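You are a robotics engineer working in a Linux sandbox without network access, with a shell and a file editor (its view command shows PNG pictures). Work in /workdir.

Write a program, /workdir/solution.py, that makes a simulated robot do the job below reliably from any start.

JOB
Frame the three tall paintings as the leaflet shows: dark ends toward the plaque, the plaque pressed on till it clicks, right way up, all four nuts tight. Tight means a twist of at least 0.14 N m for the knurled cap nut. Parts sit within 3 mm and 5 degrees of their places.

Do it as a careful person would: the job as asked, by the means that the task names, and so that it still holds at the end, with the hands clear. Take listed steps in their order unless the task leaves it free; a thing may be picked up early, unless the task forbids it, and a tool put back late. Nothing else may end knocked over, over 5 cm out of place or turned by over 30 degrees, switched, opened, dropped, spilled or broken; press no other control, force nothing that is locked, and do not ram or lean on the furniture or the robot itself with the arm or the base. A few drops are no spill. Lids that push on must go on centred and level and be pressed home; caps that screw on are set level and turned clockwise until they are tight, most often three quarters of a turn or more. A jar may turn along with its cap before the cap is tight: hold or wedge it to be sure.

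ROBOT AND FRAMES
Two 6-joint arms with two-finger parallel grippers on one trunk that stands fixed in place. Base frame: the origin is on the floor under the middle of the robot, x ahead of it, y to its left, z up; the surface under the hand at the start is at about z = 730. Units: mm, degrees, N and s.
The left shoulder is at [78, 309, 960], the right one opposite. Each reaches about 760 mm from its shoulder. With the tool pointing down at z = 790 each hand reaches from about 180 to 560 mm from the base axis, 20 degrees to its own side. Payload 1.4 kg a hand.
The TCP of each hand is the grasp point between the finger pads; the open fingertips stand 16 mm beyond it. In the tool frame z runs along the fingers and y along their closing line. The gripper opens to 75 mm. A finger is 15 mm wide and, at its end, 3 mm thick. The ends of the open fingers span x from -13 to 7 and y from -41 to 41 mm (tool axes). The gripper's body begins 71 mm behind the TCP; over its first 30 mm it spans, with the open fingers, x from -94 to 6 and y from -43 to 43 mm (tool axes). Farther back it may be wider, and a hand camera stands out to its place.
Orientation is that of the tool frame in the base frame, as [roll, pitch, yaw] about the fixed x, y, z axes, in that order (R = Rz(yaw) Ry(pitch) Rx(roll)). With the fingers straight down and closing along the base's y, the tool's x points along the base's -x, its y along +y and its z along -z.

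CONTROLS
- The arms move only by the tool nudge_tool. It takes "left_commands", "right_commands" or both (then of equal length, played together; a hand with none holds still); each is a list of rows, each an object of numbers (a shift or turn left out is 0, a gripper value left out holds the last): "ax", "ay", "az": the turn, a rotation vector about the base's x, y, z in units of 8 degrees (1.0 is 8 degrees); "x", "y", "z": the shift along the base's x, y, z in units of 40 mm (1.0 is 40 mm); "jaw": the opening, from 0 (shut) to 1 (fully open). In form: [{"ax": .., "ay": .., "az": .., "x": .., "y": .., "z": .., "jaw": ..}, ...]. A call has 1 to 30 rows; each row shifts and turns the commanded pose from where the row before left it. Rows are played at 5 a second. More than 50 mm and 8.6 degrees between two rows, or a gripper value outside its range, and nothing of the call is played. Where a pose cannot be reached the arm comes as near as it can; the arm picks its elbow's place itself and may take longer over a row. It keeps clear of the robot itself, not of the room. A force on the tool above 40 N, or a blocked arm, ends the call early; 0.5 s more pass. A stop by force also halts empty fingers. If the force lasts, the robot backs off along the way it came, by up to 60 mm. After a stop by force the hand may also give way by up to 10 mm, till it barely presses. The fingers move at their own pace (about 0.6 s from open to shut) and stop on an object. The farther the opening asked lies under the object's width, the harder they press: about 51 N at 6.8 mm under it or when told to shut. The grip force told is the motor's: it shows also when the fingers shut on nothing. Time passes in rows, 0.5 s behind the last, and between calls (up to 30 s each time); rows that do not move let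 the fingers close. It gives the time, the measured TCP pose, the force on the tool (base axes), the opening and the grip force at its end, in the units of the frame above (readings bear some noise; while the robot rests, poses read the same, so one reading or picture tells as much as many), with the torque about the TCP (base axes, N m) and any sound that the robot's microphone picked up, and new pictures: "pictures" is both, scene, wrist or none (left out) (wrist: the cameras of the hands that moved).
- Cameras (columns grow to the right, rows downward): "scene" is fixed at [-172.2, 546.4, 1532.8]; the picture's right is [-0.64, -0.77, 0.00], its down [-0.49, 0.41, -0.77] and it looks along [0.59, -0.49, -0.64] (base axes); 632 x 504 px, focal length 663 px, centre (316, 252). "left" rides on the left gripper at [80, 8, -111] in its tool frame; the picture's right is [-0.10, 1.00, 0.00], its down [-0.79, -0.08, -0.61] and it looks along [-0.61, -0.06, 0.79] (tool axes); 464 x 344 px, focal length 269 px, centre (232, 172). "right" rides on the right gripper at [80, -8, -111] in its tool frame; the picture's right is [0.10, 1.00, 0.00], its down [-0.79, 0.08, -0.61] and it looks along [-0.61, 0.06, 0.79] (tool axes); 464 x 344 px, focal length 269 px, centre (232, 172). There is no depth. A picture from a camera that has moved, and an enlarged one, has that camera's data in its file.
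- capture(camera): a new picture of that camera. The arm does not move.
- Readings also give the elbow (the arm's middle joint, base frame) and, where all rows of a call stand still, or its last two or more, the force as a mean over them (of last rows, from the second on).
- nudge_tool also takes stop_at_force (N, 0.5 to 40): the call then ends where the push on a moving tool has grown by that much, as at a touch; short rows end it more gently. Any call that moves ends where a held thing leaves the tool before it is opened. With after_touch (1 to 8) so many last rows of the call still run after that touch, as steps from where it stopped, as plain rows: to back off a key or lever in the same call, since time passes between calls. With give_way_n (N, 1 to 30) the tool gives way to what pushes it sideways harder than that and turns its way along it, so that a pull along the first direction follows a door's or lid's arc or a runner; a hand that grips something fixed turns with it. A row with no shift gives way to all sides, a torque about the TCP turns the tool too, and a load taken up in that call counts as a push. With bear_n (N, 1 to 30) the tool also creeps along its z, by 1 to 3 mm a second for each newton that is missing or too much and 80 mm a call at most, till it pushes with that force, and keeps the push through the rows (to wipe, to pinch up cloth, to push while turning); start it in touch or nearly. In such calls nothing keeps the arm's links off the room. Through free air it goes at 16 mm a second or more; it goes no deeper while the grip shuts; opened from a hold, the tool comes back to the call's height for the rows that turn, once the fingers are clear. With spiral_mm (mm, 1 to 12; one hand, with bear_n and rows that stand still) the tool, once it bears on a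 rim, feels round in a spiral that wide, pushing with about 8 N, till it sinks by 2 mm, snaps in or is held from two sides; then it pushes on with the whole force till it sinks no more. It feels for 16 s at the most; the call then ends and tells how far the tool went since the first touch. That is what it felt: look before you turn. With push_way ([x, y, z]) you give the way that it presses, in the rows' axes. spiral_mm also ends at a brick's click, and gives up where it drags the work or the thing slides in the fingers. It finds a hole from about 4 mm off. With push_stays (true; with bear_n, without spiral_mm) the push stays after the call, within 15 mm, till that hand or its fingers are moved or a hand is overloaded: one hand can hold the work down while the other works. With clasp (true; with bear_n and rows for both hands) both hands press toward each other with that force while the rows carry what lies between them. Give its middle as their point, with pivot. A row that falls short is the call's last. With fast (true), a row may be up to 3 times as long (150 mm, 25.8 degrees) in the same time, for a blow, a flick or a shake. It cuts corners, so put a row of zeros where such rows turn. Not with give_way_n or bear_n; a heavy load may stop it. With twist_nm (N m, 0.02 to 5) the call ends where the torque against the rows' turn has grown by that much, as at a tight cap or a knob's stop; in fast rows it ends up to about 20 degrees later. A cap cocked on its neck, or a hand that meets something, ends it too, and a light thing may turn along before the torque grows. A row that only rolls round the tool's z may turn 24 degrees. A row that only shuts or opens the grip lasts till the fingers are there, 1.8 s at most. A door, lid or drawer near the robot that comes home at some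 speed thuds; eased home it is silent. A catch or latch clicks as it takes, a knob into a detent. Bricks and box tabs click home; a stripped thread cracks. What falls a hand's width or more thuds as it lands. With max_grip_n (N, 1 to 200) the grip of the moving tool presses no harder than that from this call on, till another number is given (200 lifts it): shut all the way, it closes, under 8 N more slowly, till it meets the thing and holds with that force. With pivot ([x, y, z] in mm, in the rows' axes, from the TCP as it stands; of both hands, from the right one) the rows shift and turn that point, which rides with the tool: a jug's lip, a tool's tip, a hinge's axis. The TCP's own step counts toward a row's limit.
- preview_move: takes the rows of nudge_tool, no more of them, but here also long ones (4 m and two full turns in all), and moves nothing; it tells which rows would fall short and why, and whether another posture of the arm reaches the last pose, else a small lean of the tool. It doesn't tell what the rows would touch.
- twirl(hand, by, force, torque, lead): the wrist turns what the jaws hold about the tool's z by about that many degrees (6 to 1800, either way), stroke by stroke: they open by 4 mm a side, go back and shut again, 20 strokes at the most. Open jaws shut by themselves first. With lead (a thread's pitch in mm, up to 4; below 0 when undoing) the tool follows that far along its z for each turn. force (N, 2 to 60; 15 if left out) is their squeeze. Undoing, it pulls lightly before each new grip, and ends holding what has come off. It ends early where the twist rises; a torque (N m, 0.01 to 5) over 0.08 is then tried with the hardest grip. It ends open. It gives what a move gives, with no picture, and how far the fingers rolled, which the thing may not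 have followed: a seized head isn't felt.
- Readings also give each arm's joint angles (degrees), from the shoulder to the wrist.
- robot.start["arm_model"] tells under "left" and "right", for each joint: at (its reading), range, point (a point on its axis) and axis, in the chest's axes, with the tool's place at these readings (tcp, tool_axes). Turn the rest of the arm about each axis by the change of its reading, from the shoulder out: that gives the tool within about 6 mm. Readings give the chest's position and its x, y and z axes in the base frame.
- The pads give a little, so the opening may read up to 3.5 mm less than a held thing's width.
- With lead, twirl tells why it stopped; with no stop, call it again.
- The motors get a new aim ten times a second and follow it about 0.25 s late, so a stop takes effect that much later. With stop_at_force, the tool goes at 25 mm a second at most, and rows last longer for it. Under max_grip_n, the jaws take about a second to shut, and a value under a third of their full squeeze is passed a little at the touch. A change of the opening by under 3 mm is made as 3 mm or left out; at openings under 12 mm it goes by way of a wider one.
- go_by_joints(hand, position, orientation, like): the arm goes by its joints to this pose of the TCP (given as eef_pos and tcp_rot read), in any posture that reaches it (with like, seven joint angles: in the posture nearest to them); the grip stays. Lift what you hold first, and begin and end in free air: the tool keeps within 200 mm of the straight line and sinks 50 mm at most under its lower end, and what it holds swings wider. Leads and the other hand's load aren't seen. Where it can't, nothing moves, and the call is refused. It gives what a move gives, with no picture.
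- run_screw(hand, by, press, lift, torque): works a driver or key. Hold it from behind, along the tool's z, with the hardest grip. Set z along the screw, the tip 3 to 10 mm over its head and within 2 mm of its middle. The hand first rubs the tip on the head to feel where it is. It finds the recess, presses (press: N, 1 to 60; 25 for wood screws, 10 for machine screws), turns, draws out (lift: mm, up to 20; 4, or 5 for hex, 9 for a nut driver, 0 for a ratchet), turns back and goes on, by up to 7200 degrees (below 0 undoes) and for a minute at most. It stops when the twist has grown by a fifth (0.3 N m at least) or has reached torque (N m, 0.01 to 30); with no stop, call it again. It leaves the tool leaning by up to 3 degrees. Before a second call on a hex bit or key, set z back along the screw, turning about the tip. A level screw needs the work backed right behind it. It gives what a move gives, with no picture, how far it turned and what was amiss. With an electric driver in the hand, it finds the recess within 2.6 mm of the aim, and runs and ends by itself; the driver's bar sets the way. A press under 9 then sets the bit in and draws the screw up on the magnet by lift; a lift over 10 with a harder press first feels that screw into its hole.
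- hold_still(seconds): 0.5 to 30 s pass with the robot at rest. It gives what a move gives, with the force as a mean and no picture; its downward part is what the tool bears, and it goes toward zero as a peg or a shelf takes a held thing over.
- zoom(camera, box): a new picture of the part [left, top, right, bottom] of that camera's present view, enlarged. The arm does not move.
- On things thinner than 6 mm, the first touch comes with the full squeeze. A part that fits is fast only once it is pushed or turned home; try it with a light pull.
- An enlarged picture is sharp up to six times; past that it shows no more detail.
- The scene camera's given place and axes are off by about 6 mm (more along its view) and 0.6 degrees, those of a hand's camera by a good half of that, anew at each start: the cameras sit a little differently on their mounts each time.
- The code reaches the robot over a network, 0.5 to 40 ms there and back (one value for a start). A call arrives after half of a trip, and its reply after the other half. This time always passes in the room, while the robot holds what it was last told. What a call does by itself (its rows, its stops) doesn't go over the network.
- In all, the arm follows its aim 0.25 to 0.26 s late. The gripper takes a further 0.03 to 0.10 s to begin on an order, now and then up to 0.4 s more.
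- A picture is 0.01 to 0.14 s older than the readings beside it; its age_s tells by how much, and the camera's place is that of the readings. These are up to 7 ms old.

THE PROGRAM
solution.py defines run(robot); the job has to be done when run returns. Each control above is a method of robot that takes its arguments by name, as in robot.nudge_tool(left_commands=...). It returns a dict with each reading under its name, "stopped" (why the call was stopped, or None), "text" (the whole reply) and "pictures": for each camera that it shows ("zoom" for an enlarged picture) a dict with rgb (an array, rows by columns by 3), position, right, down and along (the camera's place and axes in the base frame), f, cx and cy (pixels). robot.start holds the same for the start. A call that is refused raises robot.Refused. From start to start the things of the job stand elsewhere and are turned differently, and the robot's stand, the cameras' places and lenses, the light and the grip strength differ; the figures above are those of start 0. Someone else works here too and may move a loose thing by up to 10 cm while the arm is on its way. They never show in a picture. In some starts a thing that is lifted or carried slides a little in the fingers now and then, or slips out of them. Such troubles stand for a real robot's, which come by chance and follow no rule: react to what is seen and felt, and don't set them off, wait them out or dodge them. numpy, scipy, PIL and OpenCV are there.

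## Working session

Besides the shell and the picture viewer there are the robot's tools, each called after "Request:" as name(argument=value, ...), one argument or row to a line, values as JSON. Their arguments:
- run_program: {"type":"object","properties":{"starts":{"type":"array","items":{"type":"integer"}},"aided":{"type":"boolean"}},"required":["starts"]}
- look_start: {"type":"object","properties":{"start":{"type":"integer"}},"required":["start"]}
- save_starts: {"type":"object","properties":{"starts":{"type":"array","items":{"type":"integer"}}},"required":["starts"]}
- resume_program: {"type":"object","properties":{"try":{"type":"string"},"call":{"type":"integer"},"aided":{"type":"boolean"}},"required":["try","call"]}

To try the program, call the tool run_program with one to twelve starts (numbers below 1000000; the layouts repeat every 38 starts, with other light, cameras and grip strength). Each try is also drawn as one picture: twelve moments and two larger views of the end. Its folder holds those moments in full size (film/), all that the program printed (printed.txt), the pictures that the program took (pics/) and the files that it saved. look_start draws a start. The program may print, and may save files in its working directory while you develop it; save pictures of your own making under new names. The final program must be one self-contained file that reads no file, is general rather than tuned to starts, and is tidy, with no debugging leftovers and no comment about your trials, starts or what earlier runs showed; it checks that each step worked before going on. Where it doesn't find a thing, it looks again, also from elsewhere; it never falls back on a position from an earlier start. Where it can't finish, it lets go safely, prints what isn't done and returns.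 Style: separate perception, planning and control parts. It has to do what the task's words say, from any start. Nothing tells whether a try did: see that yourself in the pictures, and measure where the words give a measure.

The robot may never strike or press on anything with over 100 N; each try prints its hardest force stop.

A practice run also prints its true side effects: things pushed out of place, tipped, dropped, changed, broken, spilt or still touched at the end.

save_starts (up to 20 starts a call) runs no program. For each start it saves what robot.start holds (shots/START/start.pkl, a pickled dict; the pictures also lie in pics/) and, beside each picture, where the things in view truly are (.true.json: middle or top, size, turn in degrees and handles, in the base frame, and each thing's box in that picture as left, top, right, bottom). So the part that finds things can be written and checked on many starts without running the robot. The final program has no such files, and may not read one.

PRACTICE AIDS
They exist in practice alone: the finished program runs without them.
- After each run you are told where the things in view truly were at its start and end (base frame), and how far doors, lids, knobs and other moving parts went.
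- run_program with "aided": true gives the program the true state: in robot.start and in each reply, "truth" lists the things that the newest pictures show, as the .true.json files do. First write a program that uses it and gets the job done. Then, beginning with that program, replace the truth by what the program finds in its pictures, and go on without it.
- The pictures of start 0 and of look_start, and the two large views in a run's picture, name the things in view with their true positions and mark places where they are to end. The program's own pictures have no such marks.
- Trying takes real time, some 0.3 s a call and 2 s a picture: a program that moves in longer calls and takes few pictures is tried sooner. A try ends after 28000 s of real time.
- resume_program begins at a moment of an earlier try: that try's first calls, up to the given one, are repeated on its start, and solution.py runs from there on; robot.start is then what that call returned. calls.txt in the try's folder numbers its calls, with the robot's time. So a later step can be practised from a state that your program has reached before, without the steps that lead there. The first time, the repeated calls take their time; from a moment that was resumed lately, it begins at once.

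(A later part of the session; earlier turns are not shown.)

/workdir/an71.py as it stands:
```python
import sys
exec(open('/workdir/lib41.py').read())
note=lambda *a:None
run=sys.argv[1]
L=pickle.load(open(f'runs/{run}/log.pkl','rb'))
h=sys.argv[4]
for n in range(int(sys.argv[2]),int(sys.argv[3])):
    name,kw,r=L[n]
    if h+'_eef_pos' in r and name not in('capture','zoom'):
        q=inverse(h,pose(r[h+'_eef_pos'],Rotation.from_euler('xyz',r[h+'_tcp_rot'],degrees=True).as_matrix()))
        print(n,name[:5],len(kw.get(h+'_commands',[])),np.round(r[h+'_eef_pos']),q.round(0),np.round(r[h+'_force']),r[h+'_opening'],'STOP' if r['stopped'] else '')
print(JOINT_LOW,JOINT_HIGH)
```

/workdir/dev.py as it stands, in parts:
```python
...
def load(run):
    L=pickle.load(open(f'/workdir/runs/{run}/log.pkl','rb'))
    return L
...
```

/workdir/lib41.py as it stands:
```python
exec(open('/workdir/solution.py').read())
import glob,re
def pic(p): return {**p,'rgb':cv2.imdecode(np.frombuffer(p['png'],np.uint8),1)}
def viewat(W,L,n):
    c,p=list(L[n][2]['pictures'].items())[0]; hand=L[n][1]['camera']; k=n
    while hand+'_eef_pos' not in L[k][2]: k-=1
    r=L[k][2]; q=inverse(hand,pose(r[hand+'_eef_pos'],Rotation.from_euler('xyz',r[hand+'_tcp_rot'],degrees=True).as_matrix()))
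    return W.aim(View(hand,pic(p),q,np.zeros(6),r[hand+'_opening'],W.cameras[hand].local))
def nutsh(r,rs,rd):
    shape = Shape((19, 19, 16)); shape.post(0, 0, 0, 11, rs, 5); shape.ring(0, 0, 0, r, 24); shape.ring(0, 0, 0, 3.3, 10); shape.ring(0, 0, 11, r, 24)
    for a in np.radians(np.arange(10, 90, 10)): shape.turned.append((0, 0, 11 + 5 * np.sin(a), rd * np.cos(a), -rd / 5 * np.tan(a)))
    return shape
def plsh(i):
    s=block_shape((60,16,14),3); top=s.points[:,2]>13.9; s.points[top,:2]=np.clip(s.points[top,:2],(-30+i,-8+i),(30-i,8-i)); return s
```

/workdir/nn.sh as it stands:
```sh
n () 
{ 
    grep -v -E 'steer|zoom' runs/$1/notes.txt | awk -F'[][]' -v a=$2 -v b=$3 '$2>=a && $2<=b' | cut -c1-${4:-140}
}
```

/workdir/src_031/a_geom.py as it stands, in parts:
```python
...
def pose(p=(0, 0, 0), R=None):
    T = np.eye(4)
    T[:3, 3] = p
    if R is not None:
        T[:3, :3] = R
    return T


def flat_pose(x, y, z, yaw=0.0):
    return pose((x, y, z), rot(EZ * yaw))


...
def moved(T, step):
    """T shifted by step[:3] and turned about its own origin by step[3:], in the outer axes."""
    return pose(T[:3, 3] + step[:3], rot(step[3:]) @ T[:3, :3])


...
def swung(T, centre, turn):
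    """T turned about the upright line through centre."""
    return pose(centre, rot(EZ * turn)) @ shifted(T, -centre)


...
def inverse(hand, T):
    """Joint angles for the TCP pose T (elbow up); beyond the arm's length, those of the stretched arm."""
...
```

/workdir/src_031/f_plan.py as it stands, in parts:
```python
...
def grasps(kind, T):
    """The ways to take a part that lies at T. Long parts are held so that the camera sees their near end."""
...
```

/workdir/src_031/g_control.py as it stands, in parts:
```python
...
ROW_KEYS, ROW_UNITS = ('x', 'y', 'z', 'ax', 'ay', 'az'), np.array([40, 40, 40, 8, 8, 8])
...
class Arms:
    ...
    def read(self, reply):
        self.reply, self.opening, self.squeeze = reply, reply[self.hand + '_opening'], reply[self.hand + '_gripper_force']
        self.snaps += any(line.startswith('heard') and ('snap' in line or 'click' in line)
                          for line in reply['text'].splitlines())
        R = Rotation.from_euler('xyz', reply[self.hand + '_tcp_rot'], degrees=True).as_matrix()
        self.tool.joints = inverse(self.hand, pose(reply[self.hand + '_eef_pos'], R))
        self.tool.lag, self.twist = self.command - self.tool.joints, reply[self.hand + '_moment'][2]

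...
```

```bash
cd /workdir; source nn.sh; n 031_start65 440 830 150 | grep -v -E 'ground|align|follow' | head -70; echo; n 031_start45 575 660 150 | grep -v -E 'ground|align' | head -20; echo;  n 031_start42 1830 2040 150 | grep -v -E 'ground|align|follow' | head -30
```

```text
[445] landed 0.57 [-0.43 -0.34  2.45  0.16  0.86  0.1 ] [-1.16  0.98  1.19 -0.08]
[456] seated? 0.69 [-0.71 -0.59 -0.2   0.29  0.06  0.02]
[456] CHECKPOINT blue painting t 566.0 cpu 40.6
[461] examine plaque [ 406.35 -457.21  745.42] 0.96 1 0.69 0.7 0.13 [ 407.56 -457.11  738.07]
[461] reads 0.38
[461] ===== plaque right True 2.37 74.0 0 [335.32 -71.87 740.23] 0.03
[466] SETBACK the plaque is no longer where it was
[485] examine plaque [ 406.38 -457.24  745.26] 0.61 3 0.06 0.1 20.77 [ 399.92 -467.41  754.03]
[505] found plaque [ 423.53 -402.74  744.57] 2.8 False
[510] examine plaque [ 423.64 -402.83  744.56] 2.28 1 0.72 0.76 0.6 [ 424.22 -402.98  737.12]
[510] reads 0.36
[510] ===== plaque right True 2.15 74.0 0 [335.2  -71.75 740.24] 0.03
[531]    jumped plaque 0.71 0.85 [ 0.3  -0.54  1.68  4.04  0.16  0.13]
[531] lifted 0.81  [-0.78 -0.22 -4.89 -0.25]
[537]    jumped plaque 0.69 0.87 [-0.89 -0.44  1.07 -0.13  3.94 -0.12]
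[537] over 0.8 [ 1.09 -0.24 53.48 -3.82 -0.15 -0.49] [ 0.64 -2.04 -1.02 -0.14]
[548] landed 0.63 [-1.19  2.27  9.16 -0.14  0.73 -0.05] [ 0.15 -1.18 -0.99  0.04]
[551] shaken 0.64 [-1.2   2.39  8.98  0.04  0.67 -0.2 ] [ 0.01 -0.99 -1.2   0.06]
[551] RETRY
[566] landed 0.63 [ 0.74 -1.08  4.66 -1.    0.02 -0.47] [-0.22 -0.72 -1.13  0.12]
[569] shaken 0.62 [ 0.77 -0.96  4.32 -0.98 -0.07 -0.51] [-0.28 -0.54 -1.08  0.17]
[569] RETRY
[574]    jumped plaque 0.51 0.69 [-6.81 -0.07 -0.05 -0.17 17.82  0.42]
[574] SETBACK the hand is far from where it should be
[582]    jumped plaque 0.32 0.61 [ 0.01  5.66  1.42 -0.84 -0.1  -0.06]
[585] set down [-0.19  1.88  3.87 -0.03 -0.01  0.2 ]
[599] examine plaque [ 377.37 -259.77  745.18] 0.46 1 0.75 0.77 0.48 [ 377.14 -259.91  738.46]
[599] reads 0.33
[604] reads 0.52
[604] ===== plaque right True 2.23 74.0 -8 [335.47 -72.4  740.24] 0.03
[625]    jumped plaque 0.7 0.84 [-0.    1.12 -0.41  3.59 -0.27  0.23]
[625] lifted 0.88  [-0.7   0.1  -5.74 -0.35]
[631] over 0.67 [ 1.94 -0.82 52.25  0.07 -0.2  -0.08] [ 0.01 -1.24 -6.07 -0.43]
[640] landed 0.79 [ 0.07 -0.74  5.76 -0.77 -0.22 -0.12] [ 0.46 -1.7  -5.67 -0.36]
[643] shaken 0.79 [-0.01 -1.03  6.14 -1.17 -0.3  -0.23] [ 0.8  -2.03 -5.26 -0.36]
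[643] RETRY
[650] landed 0.7 [-0.74  2.09  8.3   0.98 -0.18 -0.16] [ 0.29 -1.94 -6.71 -0.33]
[653] shaken 0.7 [-0.74  2.18  8.21  1.1  -0.17 -0.19] [ 0.14 -1.81 -6.96 -0.31]
[653] RETRY
[665] landed 0.79 [ 0.28 -0.96  6.13 -0.88 -0.51 -0.36] [ 0.69 -2.03 -5.64 -0.31]
[668] shaken 0.79 [ 0.28 -1.24  6.5  -1.4  -0.43 -0.45] [ 1.07 -2.4  -5.11 -0.34]
[668] RETRY
[677] landed 0.7 [-0.75  0.56  8.49  0.5  -0.29 -0.93] [ 0.45 -2.22 -6.69 -0.31]
[680] shaken 0.73 [-0.79  0.71  8.37  0.81 -0.34 -0.97] [ 0.28 -2.05 -7.   -0.31]
[680] RETRY
[691] landed 0.76 [ 0.31 -0.45  5.91 -0.04 -0.22  1.07] [ 0.33 -1.9  -6.56 -0.34]
[694] shaken 0.74 [ 0.32 -0.5   5.83 -0.33 -0.25  0.96] [ 0.44 -1.92 -6.24 -0.35]
[694] RETRY
[701] landed 0.79 [ 0.18 -0.95  6.13 -1.05 -0.54 -0.45] [ 0.78 -2.14 -5.53 -0.34]
[704] shaken 0.78 [ 0.08 -1.29  6.61 -1.58 -0.57 -0.63] [ 1.2  -2.55 -4.98 -0.36]
[704] RETRY
[712] landed 0.65 [-0.61  3.57  8.59  1.27 -0.71 -1.63] [ 0.48 -2.26 -6.77 -0.33]
[715] shaken 0.69 [-0.6   3.81  8.41  1.6  -0.67 -1.63] [ 0.26 -2.07 -7.11 -0.32]
[715] RETRY
[724] landed 0.77 [ 0.01 -0.77  5.99 -0.44 -0.3   0.82] [ 0.52 -2.08 -6.25 -0.31]
[727] shaken 0.74 [-0.02 -0.82  6.23 -0.71 -0.34  0.76] [ 0.65 -2.18 -6.03 -0.33]
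[727] RETRY
[727] SETBACK the plaque won't go on
[738] set down [ 0.43  1.95  2.8  -0.11 -0.19  0.23]
[752] examine plaque [ 377.98 -257.67  745.17] 0.3 1 0.78 0.78 0.51 [ 377.75 -257.31  738.56]
[752] reads 0.28
[757] reads 0.45
[757] ===== plaque right False 2.52 30.0 0 [ 378. -264.  738.] 0.0
[778] lifted 0.62  [ 1.72  0.74 -0.56 -0.16]
[786] set down [-1.2  -0.28  0.57 -0.37  0.53  0.19]
[798] examine plaque [ 376.52 -264.15  746.21] 0.25 1 0.72 0.74 0.51 [ 377.44 -264.1   738.34]
[798] reads 0.27
[803] reads 0.49
[803] ===== plaque right True 1.35 74.0 -8 [335.24 -72.47 740.2 ] 0.03
[824] lifted 0.69  [-0.31  0.41 -3.48 -0.46]

[575] follow 0.81 [-0.67  1.43  3.55  0.36 -0.41  0.3 ]
[581] lifted 0.89  [-0.51 -1.17 -0.75  0.12]
[589] set down [-3.52  0.06  0.11  0.54  0.87 -0.25]
[599] examine long rail [454.22  72.19 741.44] 0.17 1 0.78 0.81 68.83 [447.8   85.29 739.53]
[599] ===== long rail left False 2.21 38.0 0 [ 440. -160.  840.] 0.0
[603] follow 0.51 [ 0.03 -0.79  0.5   0.43  0.   -0.12]
[605] follow 0.51 [ 0.37 -1.86 -1.65  0.66 -0.3   0.04]
[607] follow 0.57 [ 0.62 -2.3  -2.66  0.7  -0.41  0.11]
[609] follow 0.7 [ 0.74 -2.32 -3.02  0.76 -0.43  0.08]
[611] grip -6.8
[613] SETBACK the fingers missed the long rail
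[624]    jumped long rail 0.24 0.63 [-0.78 -4.28  1.01 -0.73 -0.05  1.79]
[632] examine long rail [448.52  67.13 742.17] 68.45 3 0.54 0.81 0.66 [455.55  66.04 728.73]
[632] ===== long rail right True 0.88 32.0 -8 [537.29 -79.2  740.1 ] 0.06
[641] follow 0.75 [-0.14  0.19 -0.08  0.11  0.03 -0.09]
[643] follow 0.75 [-0.03  0.22 -0.14  0.26  0.01 -0.12]
[646] follow 0.75 [ 0.07  0.28 -0.21  0.35 -0.02 -0.15]
[652] follow 0.78 [ 0.15  0.32 -0.27  0.41 -0.05 -0.08]
[658] lifted 0.82  [0.99 3.05 1.2  0.1 ]

[1835] stroke 5.78 [0.06] 16.8 87.56 [-0.04 -0.3 ]
[1849] stroke 5.38 [0.07] 16.8 87.47 [-0.46 -0.26]
[1862] stroke 5.12 [0.08] 16.8 87.5 [-0.39 -0.39]
[1877] stroke 4.67 [0.05] 17.1 87.41 [-0.53 -0.06]
[1889] stroke 4.25 [0.1] 16.8 87.31 [-0.83  0.04]
[1902] stroke 3.91 [0.07] 16.8 87.33 [-0.75  0.  ]
[1915] stroke 3.59 [0.06] 16.8 87.37 [-0.68 -0.27]
[1927] stroke 3.21 [0.05] 17.1 87.36 [-0.73 -0.12]
[1943] stroke 2.87 [0.09] 16.8 87.48 [-0.54 -0.2 ]
[1956] stroke 2.82 [0.35] 16.8 87.36 [-0.71 -0.08]
[1970] stroke 2.76 [0.23] 17.1 87.27 [-0.7   0.21]
[1983] stroke 2.72 [0.24] 17.1 87.3 [-0.8   0.13]
[1991] SETBACK a nut doesn't run down its stud
[1998] strokes left 190 0
[2017] stroke 2.47 [0.42 0.25 0.06 0.42 0.23 0.05 0.45] 17.4 87.17 [0. 0.]
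[2024] CHECKPOINT tight t 2763.6 cpu 107.82
[2039] final [np.float64(0.8400685987064422), np.float64(0.7027884573867326), np.float64(0.7078648344104375), np.float64(0.7264611638818568), np.float
```

```bash
cd /workdir; source nn.sh; n 031_start42 1690 1860 150 | grep -v -E 'ground|align|follow' | head -30; python3 an71.py 031_start48 1560 1598 left; grep -h -B1 'CHECKPOINT tight' runs/03[01]_*/notes.txt | grep -c . ; for f in runs/031_*/notes.txt; do grep -E '\] stroke |CHECKPOINT tight' $f | awk '/tight/{printf "%s/%s/%d  ", first, last, c; c=0; next} {if(c==0)first=$3; last=$3; c++} END{print ""}'; done
```

```text
[1698] stroke 1.96 [0.09 0.09 0.12 0.08 0.04 0.06 0.07 0.07 0.06 0.1  0.09 0.15] 16.8 87.81 [ 0.51 -0.49]
[1720] stroke 1.65 [0.12 0.17 0.39 0.43 0.2  0.25 0.39] 17.7 87.76 [ 0.66 -0.62]
[1727] CHECKPOINT tight t 2303.8 cpu 97.62
[1737] examine nut [558.33 224.63 746.23] 0.36 2 0.53 0.54 3.05 [558.21 224.92 738.86]
[1737] ===== nut left True 0.93 33.0 -8 [493.39 141.36 764.83] 0.02
[1759] lifted 0.59  [-0.12 -0.6   0.41 -0.  ]
[1765] over 0.5 [ 1.85 -0.37 23.79  0.32 -0.05  0.21] [-0.13 -0.67  0.59  0.01]
[1777] landed 0.49 [ 5.2  -0.03  9.66  0.78 -1.13 -1.33] [-0.04 -0.8   1.07  0.02]
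[1777] gauged -0.46 [ 5.16 -0.4   9.21  0.77 -1.13 -1.33]
[1790] landed 0.47 [ 0.32 -0.35  6.41  1.25  0.01  0.33] [-0.18 -0.47  1.55  0.02]
[1796] strokes left 190 0
[1810] stroke 6.27 [0.11] 17.1 87.46 [0. 0.]
[1822] stroke 6.02 [0.11] 16.8 87.38 [-0.16 -0.15]
[1835] stroke 5.78 [0.06] 16.8 87.56 [-0.04 -0.3 ]
[1849] stroke 5.38 [0.07] 16.8 87.47 [-0.46 -0.26]
1560 nudge 4 [487. 127. 810.] [ -25.   54.   64.   69.   -7. -106.] [-4.  1.  0.] 32.7 
1561 nudge 30 [447. 124. 814.] [-20.  53.  67.  65.  -1.  51.] [10. -4. -1.] 38.7 
1562 nudge 13 [482. 120. 810.] [-18.  52.  68.  64.   1.  97.] [10. -4. -2.] 38.7 
1563 go_by 0 [482. 120. 810.] [-18.  52.  68.  64.   1.  97.] [10. -4. -2.] 38.7 
1564 hold_ 0 [483. 120. 810.] [-18.  52.  68.  64.   1.  97.] [ 9. -4. -1.] 38.7 
1567 nudge 7 [484. 122. 786.] [-18.  55.  68.  62.   2.  97.] [ 0. -0.  1.] 38.7 
1568 nudge 5 [483. 120. 786.] [-18.  55.  68.  62.   2.  97.] [ 2. -1.  0.] 38.7 
1569 nudge 1 [483. 120. 786.] [-18.  55.  68.  62.   2.  97.] [ 3. -2.  1.] 38.7 
1570 nudge 2 [483. 120. 786.] [-18.  55.  68.  62.   2.  97.] [ 4. -1.  1.] 17.8 
1571 nudge 27 [488. 125. 788.] [-27.  57.  65.  62.  -0. -81.] [10. -5.  0.] 17.8 
1572 nudge 1 [489. 125. 788.] [-27.  57.  65.  62.  -0. -82.] [-0.  1.  1.] 17.8 
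1573 nudge 2 [489. 126. 788.] [-27.  57.  65.  62.  -0. -82.] [-3.  2. -0.] 38.9 
1574 nudge 5 [488. 127. 794.] [-27.  56.  65.  62.  -0. -82.] [ 4. -2. -0.] 38.9 
1575 nudge 26 [479. 118. 792.] [-18.  54.  69.  62.   1.  95.] [10. -4. -1.] 38.9 
1576 go_by 0 [482. 118. 792.] [-18.  54.  69.  61.   1.  97.] [ 9. -3. -1.] 38.9 
1577 hold_ 0 [482. 118. 792.] [-18.  54.  69.  61.   1.  97.] [10. -4. -2.] 38.9 
1580 nudge 5 [486. 120. 788.] [-18.  54.  69.  60.   2.  97.] [-1. -0.  1.] 38.9 
1581 nudge 5 [484. 121. 784.] [-18.  55.  69.  61.   1.  97.] [-1. -0.  0.] 38.9 
1582 nudge 5 [486. 123. 785.] [-17.  55.  69.  61.  -0.  97.] [-1.  0.  0.] 38.9 
1583 nudge 1 [485. 122. 785.] [-17.  55.  69.  60.  -0.  97.] [-1. -0. -0.] 38.9 
1584 nudge 2 [485. 123. 785.] [-17.  55.  69.  60.  -0.  96.] [-2.  1.  0.] 17.2 
1585 nudge 27 [512. 109. 806.] [-29.  56.  63.  58.   2. -80.] [ 9. -4.  2.] 17.1 
1586 nudge 1 [495. 117. 794.] [-29.  56.  65.  59.   2. -81.] [-12.   7.  -3.] 16.9 
1587 nudge 2 [496. 115. 796.] [-29.  56.  65.  59.   1. -81.] [ 0. -1. -1.] 38.9 
1588 go_by 0 [496. 115. 796.] [-29.  56.  65.  59.   1. -81.] [-0.  1.  0.] 38.9 
1589 hold_ 0 [496. 115. 796.] [-29.  56.  65.  59.   1. -81.] [-0.  0. -0.] 38.9 
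1590 nudge 5 [495. 116. 801.] [-29.  55.  65.  60.   1. -81.] [ 0. -0.  0.] 38.9 
1591 nudge 26 [468. 108. 794.] [-19.  54.  68.  64.  -2.  94.] [ 9. -6. -1.] 38.5 
1592 go_by 0 [469. 107. 794.] [-19.  54.  69.  63.  -2.  96.] [ 8. -5. -1.] 38.5 
1593 hold_ 0 [469. 107. 794.] [-19.  54.  69.  63.  -2.  96.] [ 9. -6. -2.] 38.5 
1596 nudge 5 [468. 105. 802.] [-19.  53.  69.  64.  -3.  96.] [ 4. -1. -0.] 38.9 
1597 nudge 5 [466. 103. 808.] [-19.  52.  69.  65.  -3.  95.] [ 1. -1. -0.] 38.9 
[-100.  -40.   22.  -84.  -80. -115.] [100. 110. 170.  84.  80. 115.]
170
5.25/0.38/12  5.55/1.11/12  5.98/1.41/12  5.41/0.93/12  
5.65/1.95/12  5.09/0.77/12  5.78/1.16/12  5.23/0.71/12  
6.01/2.02/12  5.36/1.56/12  5.46/1.65/12  6.27/2.47/15  
5.5/1.35/11  5.73/1.66/11  6.31/1.77/16  5.83/1.08/12  
5.58/1.26/12  6.03/1.64/15  5.69/1.59/12  6.02/1.73/12  
5.92/1.41/12  5.53/1.45/11  6.13/2.04/12  5.19/1.25/11  
5.54/0.81/12  5.64/1.54/11  6.54/2.04/15  5.11/0.65/12  
6.34/1.3/20  5.0/0.71/12  5.66/0.62/12  
5.59/1.31/12  5.87/1.65/11  5.97/1.62/11  5.53/0.93/12  

5.48/0.86/12  5.66/1.29/12  6.26/1.39/16  5.43/0.82/11  
```

```bash
cd /workdir; grep -n -E 'PIN_TOP|PLAQUE_Y' src/b_shapes.py; for f in runs/03[01]_*/notes.txt; do echo -n "$(echo $f | cut -c6-16) "; awk '/===== plaque [a-z]* True/{p=1; printf "| w%s l%s: ", $7, $8} /===== (long|short)/{p=0} p&&/\] (shaken|sink)/{gsub(/[][]/," "); printf "%s(%.1f,%.1f,%.1f;%.0f) ", substr($2,1,2), $4,$5,$6,$12} p&&/\] landed/{gsub(/[][]/," "); l=$6; printf "L%.1f ", l} END{print ""}' $f; done
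```

```text
110:PLAQUE_Y, PIN_TOP = -66.0, 17.0
127:        shape.post(x, PLAQUE_Y, BOARD_TOP, PIN_TOP - 1.5, 2.4, 2)
129:        shape.loop([(x, PLAQUE_Y + y, BOARD_TOP) for x, y in ((-a, -b), (a, -b), (a, b), (-a, b))], 6)
030_start0/ | w74.0 l20: | w74.0 l20: | w74.0 l20: | w74.0 l20: | w74.0 l20: | w74.0 l20: | w74.0 l20: | w30.0 l20: | w74.0 l20: | w74.0 l20: | w74.0 l20: | w74.0 l20: 
030_start14 | w74.0 l-8: 
030_start17 | w74.0 l-8: sh(0.8,0.5,-0.1;0) sh(0.8,0.5,-0.1;0) 
030_start19 | w74.0 l0: 
030_start2/ | w74.0 l-24: sh(0.7,-0.1,0.3;-0) sh(0.7,-0.3,-1.6;-1) 
030_start32 | w30.0 l-24: 
030_start5/ | w74.0 l0: 
030_start9/ 
031_start38 | w74.0 l-8: L2.5 
031_start39 | w30.0 l0: L2.7 
031_start42 | w30.0 l-16: L9.5 sh(-3.9,0.9,9.8;-0) L4.1 sh(-2.9,-0.2,4.0;-1) L3.1 
031_start45 | w30.0 l0: L6.7 sh(0.1,1.2,6.9;-1) L4.6 sh(0.5,-0.5,2.4;-2) 
031_start47 | w30.0 l-8: L2.8 
031_start48 | w74.0 l0: L8.7 sh(-0.7,1.0,8.5;-1) L8.1 sh(-0.3,1.0,7.9;-1) L3.5 sh(0.4,-0.2,3.1;-1) 
031_start52 | w74.0 l0: L3.1 
031_start56 | w30.0 l-8: L4.7 sh(-0.8,-0.2,2.3;-1) 
031_start65 | w74.0 l0: | w74.0 l0: L9.2 sh(-1.2,2.4,9.0;-1) L4.7 sh(0.8,-1.0,4.3;-1) | w74.0 l-8: L5.8 sh(-0.0,-1.0,6.1;-5) L8.3 sh(-0.7,2.2,8.2;-7) L6.1 sh(0.3,-1.2,6.5;-5) L8.5 sh(-0.8,0.7,8.4;-7) L5.9 sh(0.3,-0.5,5.8;-6) L6.1 sh(0.1,-1.3,6.6;-5) L8.6 sh(-0.6,3.8,8.4;-7) L6.0 sh(-0.0,-0.8,6.2;-6) | w74.0 l-8: L3.6 sh(0.4,0.1,3.3;-2) 
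031_start67 | w74.0 l-8: 
031_start72 | w74.0 l0: L8.7 sh(0.3,-1.8,4.9;0) L8.2 sh(-0.8,3.4,7.8;-1) L7.8 sh(0.1,1.4,7.7;-2) L6.3 sh(0.5,-0.7,3.4;-1) L7.7 sh(-0.8,0.8,7.5;-2) L3.2 sh(0.5,-0.4,3.0;-1) 
031_start73 
```

```bash
cd /workdir; cat > an79.py <<'E'
import sys
exec(open('/workdir/lib41.py').read())
run=sys.argv[1];h=sys.argv[4]
L=pickle.load(open(f'runs/{run}/log.pkl','rb'))
T=None;t0=0
for n in range(int(sys.argv[2])-30,int(sys.argv[3])):
    name,kw,r=L[n]
    if name=='go_by_joints': T=pose(kw['position'],Rotation.from_euler('xyz',kw['orientation'],degrees=True).as_matrix())
    if name=='nudge_tool' and T is not None:
        for row in kw[h+'_commands']:
            T=moved(T,np.array([row[k] for k in ROW_KEYS])*ROW_UNITS)
            if n>=int(sys.argv[2]) and len(sys.argv)>5 and n==int(sys.argv[5]): print('      ',T[:3,3].round(1),inverse(h,T).round(1))
    if h+'_eef_pos' in r and name not in('capture','zoom'):
        q=inverse(h,pose(r[h+'_eef_pos'],Rotation.from_euler('xyz',r[h+'_tcp_rot'],degrees=True).as_matrix()))
        if n>=int(sys.argv[2]): print(n,name[:5],len(kw.get(h+'_commands',[])),f"{r['time']-t0:.1f}",'cmd',T[:3,3].round(0),'read',np.round(r[h+'_eef_pos']),'lag',(inverse(h,T)-q).round(1),np.round(r[h+'_force']),np.round(r[h+'_moment'],2))
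        t0=r['time']
E
python3 an79.py 031_start48 1569 1594 left 1585; python3 - <<'E'
import pickle
L=pickle.load(open('/workdir/runs/031_start48/log.pkl','rb'))
print(L[1585][2]['text']);print(L[1587][2]['text'])
E
```

```text
1569 nudge 1 0.7 cmd [483. 121. 786.] read [483. 120. 786.] lag [ 0.  0.  0. -0.  0. -0.] [ 3. -2.  1.] [-0.03  0.03  0.03]
1570 nudge 2 1.5 cmd [483. 121. 786.] read [483. 120. 786.] lag [ 0.   0.  -0.1  0.   0.  -0. ] [ 4. -1.  1.] [ 0.05  0.04 -0.02]
1571 nudge 27 5.9 cmd [491. 122. 797.] read [488. 125. 788.] lag [-0.3 -1.8  1.4 -0.9  0.2 -2.9] [10. -5.  0.] [0.01 0.03 0.06]
1572 nudge 1 0.7 cmd [488. 125. 788.] read [489. 125. 788.] lag [-0.1  0.  -0.  -0.2  0.1  1.3] [-0.  1.  1.] [-0.08  0.05 -0.07]
1573 nudge 2 1.1 cmd [488. 125. 788.] read [489. 126. 788.] lag [-0.1 -0.1  0.1 -0.2  0.1  0.7] [-3.  2. -0.] [ 0.   -0.04 -0.02]
1574 nudge 5 1.6 cmd [489. 126. 795.] read [488. 127. 794.] lag [-0.1 -0.2 -0.1  0.  -0.   0.1] [ 4. -2. -0.] [ 0.04  0.01 -0.04]
1575 nudge 26 5.7 cmd [487. 119. 802.] read [479. 118. 792.] lag [ 0.2 -1.8  0.8 -1.1  0.3  2.9] [10. -4. -1.] [-0.02  0.11 -0.05]
1576 go_by 0 0.7 cmd [487. 119. 802.] read [482. 118. 792.] lag [ 0.2 -1.6  0.5 -0.5  0.4  0.6] [ 9. -3. -1.] [-0.04  0.05 -0.08]
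1577 hold_ 0 1.0 cmd [487. 119. 802.] read [482. 118. 792.] lag [ 0.2 -1.6  0.5 -0.5  0.4  0.6] [10. -4. -2.] [-0.05  0.11 -0.07]
1580 nudge 5 1.7 cmd [485. 121. 785.] read [486. 120. 788.] lag [ 0.2  0.1  0.3  0.  -0.1  0.1] [-1. -0.  1.] [-0.01  0.    0.01]
1581 nudge 5 1.5 cmd [486. 124. 785.] read [484. 121. 784.] lag [ 0.4 -0.2  0.1 -0.2  0.1 -0.3] [-1. -0.  0.] [0.03 0.02 0.06]
1582 nudge 5 1.5 cmd [487. 125. 785.] read [486. 123. 785.] lag [ 0.4 -0.   0.  -0.  -0.1 -0.1] [-1.  0.  0.] [ 0.   -0.02 -0.02]
1583 nudge 1 0.7 cmd [486. 123. 785.] read [485. 122. 785.] lag [ 0.   0.1 -0.2  0.2 -0.  -0. ] [-1. -0. -0.] [ 0.01 -0.02 -0.02]
1584 nudge 2 1.9 cmd [486. 123. 785.] read [485. 123. 785.] lag [ 0.   0.1 -0.1  0.1 -0.   0.1] [-2.  1.  0.] [-0.01 -0.03 -0.01]
       [483.6 123.8 779.6] [-17.1  56.   68.3  61.2   0.   96. ]
       [483.5 123.4 780. ] [-17.2  57.6  65.2  62.8   0.1  88.6]
       [483.2 122.6 780.5] [-17.4  59.3  61.9  64.5   0.2  81.4]
       [483.2 122.3 780.9] [-17.6  61.   58.5  66.3   0.4  74.2]
       [483.5 122.6 781.4] [-17.8  62.9  55.   68.1   0.5  67.1]
       [483.7 122.8 781.9] [-18.1  64.7  51.4  70.    0.6  60.1]
       [484.  123.1 782.3] [-18.5  66.6  47.6  71.9   0.8  53.2]
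       [484.3 123.3 782.8] [-19.   68.5  43.8  73.9   0.9  46.3]
       [484.7 123.5 783.2] [-19.5  70.5  40.   75.8   1.   39.5]
       [485.  123.6 783.6] [-20.   72.4  36.1  77.8   1.2  32.7]
       [485.3 123.8 784. ] [-20.6  74.3  32.4  79.7   1.3  26. ]
       [485.6 123.9 784.3] [-21.2  76.1  28.7  81.5   1.5  19.3]
       [485.9 123.9 784.6] [-21.8  77.7  25.5  83.2   1.6  12.7]
       [486.2 124.  784.9] [-22.5  78.8  23.2  84.3   1.7   6. ]
       [493.5 120.9 798.5] [-23.1  76.6  24.   83.2   1.8  -0.6]
       [493.6 120.9 798.6] [-23.8  75.9  25.4  82.4   1.9  -7.3]
       [493.6 120.8 798.7] [-24.5  74.5  28.1  81.    2.  -13.9]
       [493.4 120.8 798.7] [-25.1  72.8  31.5  79.2   2.1 -20.6]
       [493.3 120.7 798.6] [-25.7  71.   35.2  77.3   2.1 -27.3]
       [493.1 120.6 798.4] [-26.3  69.1  39.   75.3   2.2 -34. ]
       [492.9 120.5 798.2] [-26.8  67.1  42.9  73.2   2.2 -40.8]
       [492.6 120.4 798. ] [-27.3  65.2  46.7  71.2   2.2 -47.6]
       [492.3 120.3 797.7] [-27.7  63.3  50.5  69.2   2.2 -54.5]
       [492.  120.2 797.3] [-28.1  61.4  54.2  67.2   2.2 -61.4]
       [491.7 120.  796.9] [-28.4  59.5  57.9  65.3   2.1 -68.5]
       [491.3 119.9 796.4] [-28.6  57.7  61.4  63.5   2.1 -75.5]
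       [491.  119.9 795.9] [-28.8  56.   64.7  61.7   2.  -82.7]
1585 nudge 27 5.9 cmd [491. 120. 796.] read [512. 109. 806.] lag [-0.1  0.4  1.8  3.4  0.  -2.2] [ 9. -4.  2.] [-0.08  0.14  0.1 ]
1586 nudge 1 0.7 cmd [512. 109. 806.] read [495. 117. 794.] lag [ 0.  -0.3 -2.5 -1.1  0.4  0.9] [-12.   7.  -3.] [ 0.23 -0.07 -0.09]
1587 nudge 2 1.8 cmd [512. 109. 806.] read [496. 115. 796.] lag [ 0.  -0.1 -2.2 -1.1  0.9  0.8] [ 0. -1. -1.] [-0.02  0.   -0.01]
1588 go_by 0 0.7 cmd [496. 115. 796.] read [496. 115. 796.] lag [ 0.  0. -0.  0.  0. -0.] [-0.  1.  0.] [-0.01 -0.03  0.  ]
1589 hold_ 0 1.0 cmd [496. 115. 796.] read [496. 115. 796.] lag [ 0.  0. -0.  0.  0. -0.] [-0.  0. -0.] [ 0.01  0.01 -0.03]
1590 nudge 5 1.5 cmd [496. 115. 803.] read [495. 116. 801.] lag [ 0.  -0.3  0.1 -0.2  0.  -0. ] [ 0. -0.  0.] [ 0.02 -0.01 -0.01]
1591 nudge 26 5.7 cmd [489. 119. 802.] read [468. 108. 794.] lag [ 1.1 -2.   1.  -2.8  2.9  3.8] [ 9. -6. -1.] [ 0.05  0.02 -0.15]
1592 go_by 0 0.7 cmd [489. 119. 802.] read [469. 107. 794.] lag [ 1.1 -1.6  0.2 -2.4  3.3  1.6] [ 8. -5. -1.] [ 0.06  0.11 -0.15]
1593 hold_ 0 1.0 cmd [489. 119. 802.] read [469. 107. 794.] lag [ 1.  -1.6  0.2 -2.4  3.3  1.5] [ 9. -6. -2.] [ 0.02  0.06 -0.14]
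time: 2072.6
left_eef_pos: [511.7, 109.4, 806.5]
left_tcp_rot: [176.5, -1.4, 71.0]
left_force: [8.6, -4.3, 2.4]
left_moment: [-0.08, 0.14, 0.1]
left_opening: 17.1
left_gripper_force: 31.4
left_joint angles: [28.6, 55.6, 0.0, 63.0, 58.2, 92.0, -80.5]
left_elbow: [269.0, 185.9, 1108.9]
right_eef_pos: [289.4, -475.5, 934.4]
right_tcp_rot: [-179.7, 1.9, -179.1]
right_force: [0.6, 0.4, 0.3]
right_moment: [-0.02, -0.02, 0.03]
right_opening: 38.7
right_gripper_force: 0.0
right_joint angles: [-33.0, 10.6, 0.0, 103.1, 64.6, 89.2, -33.9]
right_elbow: [116.8, -337.1, 1219.9]
left joints allow a turn about the tool's z of: [30.0, -210.0]
chest position: [0.0, -0.1, 960.1]
chest axes: [[1.0, 0.0, 0.0], [0.0, 1.0, 0.0], [0.0, 0.0, 1.0]]
time: 2075.1
left_eef_pos: [496.4, 114.9, 795.7]
left_tcp_rot: [180.0, -1.1, 70.1]
left_force: [0.4, -0.6, -0.6]
left_mean force: [0.26, -0.01, 0.19]
left_moment: [-0.02, 0.0, -0.01]
left_opening: 38.9
left_gripper_force: 0.0
left_joint angles: [28.6, 55.6, 0.0, 65.2, 59.4, 91.1, -81.2]
left_elbow: [269.0, 186.0, 1109.1]
left hand out of reach, approached as far as the arm can: row 1 (row 1: the arm can't take that pose from this posture; short by 0.0 mm and 3.0 degrees)
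right_eef_pos: [289.4, -475.5, 934.4]
right_tcp_rot: [-179.7, 1.9, -179.1]
right_force: [0.2, 1.1, 0.0]
right_mean force: [0.35, 0.06, -0.04]
right_moment: [0.02, -0.01, -0.02]
right_opening: 38.7
right_gripper_force: 0.0
right_joint angles: [-33.0, 10.6, 0.0, 103.1, 64.6, 89.2, -33.9]
right_elbow: [116.8, -337.1, 1219.9]
left joints allow a turn about the tool's z of: [30.0, -200.0]
chest position: [0.0, -0.1, 960.1]
chest axes: [[1.0, 0.0, 0.0], [0.0, 1.0, 0.0], [0.0, 0.0, 1.0]]
```

```bash
cd /workdir; cat > an80.py <<'E'
exec(open('/workdir/lib41.py').read())
for j3min,j4max in ((30,80),(38,79),(45,77)):
  print('j3>=',j3min)
  for r in range(440,581,20):
    row=[]
    for lean in (0,8,16,24,32):
        T=flat_pose(60+r,-300,765,0)
        gs=[g for g in grasps('nut',T) if g.hand=='right' and round(-np.degrees(np.arcsin(g.local[2,0])))==-lean]
        G=T@gs[0].local
        Q=np.array([inverse('right',swung(G,T[:3,3],a)) for a in range(0,720,5)])
        ok=(Q[:,2]>=j3min)&(Q[:,3]<=j4max)&(abs(Q[:,5])<105)
        best=c=0
        for o in ok: c=c+1 if o else 0; best=max(best,c)
        row.append(f'{lean}:{max(best-1,0)*5:3d}')
    print(r,*row)
E
python3 an80.py; grep -h strokes runs/03[01]_*/notes.txt | awk '{print $4,$5}' | sort | uniq -c | sort -k3,3n -k2,2n
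```

```text
j3>= 30
      1 70 -32
      1 90 -32
      1 180 -32
      3 100 -24
      1 110 -24
      3 120 -24
      1 130 -24
      2 140 -24
      2 150 -16
      1 170 -16
     26 190 -8
     26 190 0Traceback (most recent call last):
  File "/workdir/an80.py", line 9, in <module>
    G=T@gs[0].local
        ~~^^^
IndexError: list index out of range
```

```bash
cd /workdir; sed -i 's/))))==-lean\]/))))==lean]/; s/round(-np.degrees(np.arcsin(g.local\[2,0\])))==-lean/round(-np.degrees(np.arcsin(g.local[2,0])))==lean/' an80.py; python3 an80.py
```

```text
j3>= 30
440 0:220 8:210 16:200 24:190 32:190
460 0:220 8:210 16:200 24:190 32:190
480 0:210 8:210 16:200 24:190 32:190
500 0: 50 8:210 16:200 24:190 32:190
520 0: 20 8: 90 16:200 24:180 32:170
540 0:  0 8:  0 16:120 24:150 32:150
560 0:  0 8:  0 16:  0 24:110 32:130
580 0:  0 8:  0 16:  0 24: 70 32:110
j3>= 38
440 0:220 8:210 16:200 24:190 32:190
460 0:220 8:210 16:200 24:190 32:190
480 0: 85 8:210 16:200 24:190 32:190
500 0: 40 8:210 16:200 24:190 32:190
520 0: 10 8: 15 16:170 24:170 32:170
540 0:  0 8:  0 16: 90 24:140 32:150
560 0:  0 8:  0 16:  0 24:100 32:120
580 0:  0 8:  0 16:  0 24: 40 32:100
j3>= 45
440 0:220 8:210 16:200 24:190 32:190
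460 0:220 8:210 16:200 24:190 32:190
480 0: 60 8:210 16:200 24:190 32:190
500 0: 30 8:210 16:200 24:190 32:180
520 0:  0 8:  0 16:140 24:160 32:160
540 0:  0 8:  0 16: 40 24:120 32:140
560 0:  0 8:  0 16:  0 24: 80 32:110
580 0:  0 8:  0 16:  0 24:  0 32: 90
```

```bash
cd /workdir; for f in runs/03[01]_*/notes.txt; do echo -n "$(echo $f | cut -c6-16) "; grep -E '^\[[0-9]+\] board \[' $f | tr -d '[]' | awk '{printf "(%.0f %.0f %.0f | %.0f %.0f %.0f) ", $3,$4,$6,$7,$8,$12} END{print ""}'; done; python3 an79.py 031_start73 158 167 right | cut -c1-120;  python3 an79.py 031_start56 112 121 left | cut -c1-120
```

```text
030_start0/ (429 -138 -98 | -44 -12 0) (399 -150 -97 | -14 -5 -0) 
030_start14 (551 -41 -87 | -117 1 0) (551 -41 -87 | -117 1 0) (551 -41 -87 | -117 1 0) (551 -41 -87 | -117 1 0) (551 -41 -87 | -117 1 0) (551 -41 -87 | -117 1 0) (551 -41 -87 | -117 1 0) (551 -41 -87 | -117 1 0) (551 -41 -87 | -117 1 0) (551 -41 -87 | -117 1 0) 
030_start17 (570 35 -87 | -149 -1 -3) (432 35 -89 | -12 -1 -1) 
030_start19 (378 -127 26 | 7 -12 -26) (386 -132 3 | -1 -7 -3) 
030_start2/ (570 35 98 | -143 -1 -8) (570 35 98 | -143 -1 -8) (443 36 91 | -15 -2 -1) 
030_start32 (508 66 180 | -113 -17 0) (401 50 180 | -6 -1 -0) 
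030_start5/ (545 -50 -95 | -107 4 5) (452 -47 -91 | -14 1 1) 
030_start9/ (482 -110 177 | -90 -16 3) (404 -125 178 | -12 -1 2) 
031_start38 (430 -133 -97 | -45 -17 0) (398 -150 -97 | -13 -5 0) 
031_start39 (409 30 -15 | -24 -4 15) (391 30 -2 | -6 -4 2) 
031_start42 (525 33 86 | -140 -0 0) (399 34 87 | -14 -2 -0) 
031_start45 (577 -96 -88 | -142 18 0) (577 -96 -88 | -142 18 0) (446 -79 -89 | -13 1 -0) 
031_start47 (484 -111 176 | -91 -16 4) (406 -125 178 | -13 -2 2) 
031_start48 (481 -1 -86 | -96 -1 -4) (401 -1 -89 | -16 -1 -1) 
031_start52 (551 -40 -87 | -116 1 0) (551 -40 -87 | -116 1 0) (447 -41 -88 | -15 2 -0) 
031_start56 (505 12 9 | -63 -1 -9) (451 9 1 | -10 -3 -1) 
031_start65 (516 -84 -88 | -131 14 0) (516 -84 -88 | -131 14 0) (401 -72 -90 | -16 2 -0) 
031_start67 (394 7 -170 | -9 -2 -10) (390 1 -177 | -5 -1 -3) 
031_start72 (571 -70 -86 | -134 2 0) (446 -73 -87 | -12 -0 0) 
031_start73 (539 -37 -95 | -102 1 5) (539 -36 -95 | -102 1 5) (450 -39 -91 | -13 3 1) 
158 nudge 1 0.8 cmd [496. -64. 760.] read [496. -64. 761.] lag [-0.   0.  -0.1  0.   0.   0. ] [-0. -1. -0.] [-0.03  0. 
159 nudge 2 1.7 cmd [496. -64. 760.] read [496. -65. 761.] lag [-0.   0.   0.  -0.1  0.1  0. ] [-0. -1.  1.] [-0.02  0.0
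160 nudge 16 3.7 cmd [396. -67. 760.] read [407. -69. 760.] lag [ 0.7 -0.2  0.6  1.3  0.7 -0.1] [ 4.  1. -0.] [ 0.15  0.
161 nudge 5 1.5 cmd [396. -67. 760.] read [407. -69. 760.] lag [ 0.7 -0.2  0.5  1.3  0.7 -0.1] [ 3. -1. -0.] [ 0.12 -0.0
162 nudge 1 0.7 cmd [407. -69. 760.] read [408. -69. 760.] lag [ 0.  -0.1  0.1  0.   0.1 -0. ] [-2. -2.  1.] [ 0.12 -0.0
163 nudge 2 1.0 cmd [407. -69. 760.] read [408. -70. 760.] lag [ 0.1 -0.   0.1  0.   0.1  0. ] [-1. -2. -0.] [ 0.03 -0.0
164 nudge 5 1.5 cmd [408. -70. 767.] read [406. -71. 765.] lag [ 0.  -0.2 -0.  -0.3  0.  -0.1] [-1. -1. -0.] [0.04 0.01 
165 nudge 5 1.5 cmd [408. -70. 775.] read [409. -70. 776.] lag [ 0.1  0.2 -0.1  0.  -0.   0.1] [-1. -0. -0.] [-0.01  0.0
166 nudge 7 2.0 cmd [408. -70. 815.] read [408. -70. 813.] lag [ 0.  -0.2 -0.2  0.4 -0.  -0.1] [-2. -2. -2.] [ 0.05 -0.0
112 nudge 1 0.8 cmd [467.  70. 762.] read [467.  70. 762.] lag [-0. -0.  0. -0.  0.  0.] [-4.  2.  0.] [ 0.02 -0.01  0. 
113 nudge 2 1.1 cmd [467.  70. 762.] read [467.  70. 762.] lag [-0.  -0.   0.  -0.1  0.1  0.1] [-3.  3.  1.] [ 0.    0.1
114 nudge 11 2.7 cmd [410.  74. 761.] read [420.  71. 762.] lag [-0.4 -0.2  0.8  1.3  0.2 -0.9] [ 6. -3. -0.] [-0.01  0.
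115 nudge 5 1.5 cmd [410.  74. 761.] read [417.  72. 762.] lag [-0.3  0.1  0.1  1.5  0.3 -0.8] [ 3. -1.  0.] [-0.05  0.2
116 nudge 1 0.7 cmd [417.  72. 762.] read [417.  72. 762.] lag [-0.1 -0.1  0.1  0.1  0.1 -0. ] [ 0. -0.  0.] [0.04 0.27 
117 nudge 2 1.1 cmd [417.  72. 762.] read [418.  72. 762.] lag [-0.1 -0.1  0.1  0.   0.1 -0.1] [ 2. -1. -0.] [-0.01  0.0
118 nudge 5 1.5 cmd [418.  72. 769.] read [416.  73. 765.] lag [-0.  -0.5  0.  -0.1  0.   0.1] [ 2. -1. -1.] [-0.02  0.0
119 nudge 6 1.7 cmd [418.  72. 777.] read [416.  74. 776.] lag [-0.1 -0.1 -0.1 -0.2  0.1  0. ] [ 3. -2. -1.] [ 0.03  0.0
120 nudge 8 2.1 cmd [418.  73. 817.] read [418.  73. 814.] lag [-0.  -0.4 -0.   0.2  0.   0. ] [ 1. -1. -0.] [ 0.01 -0.0
```

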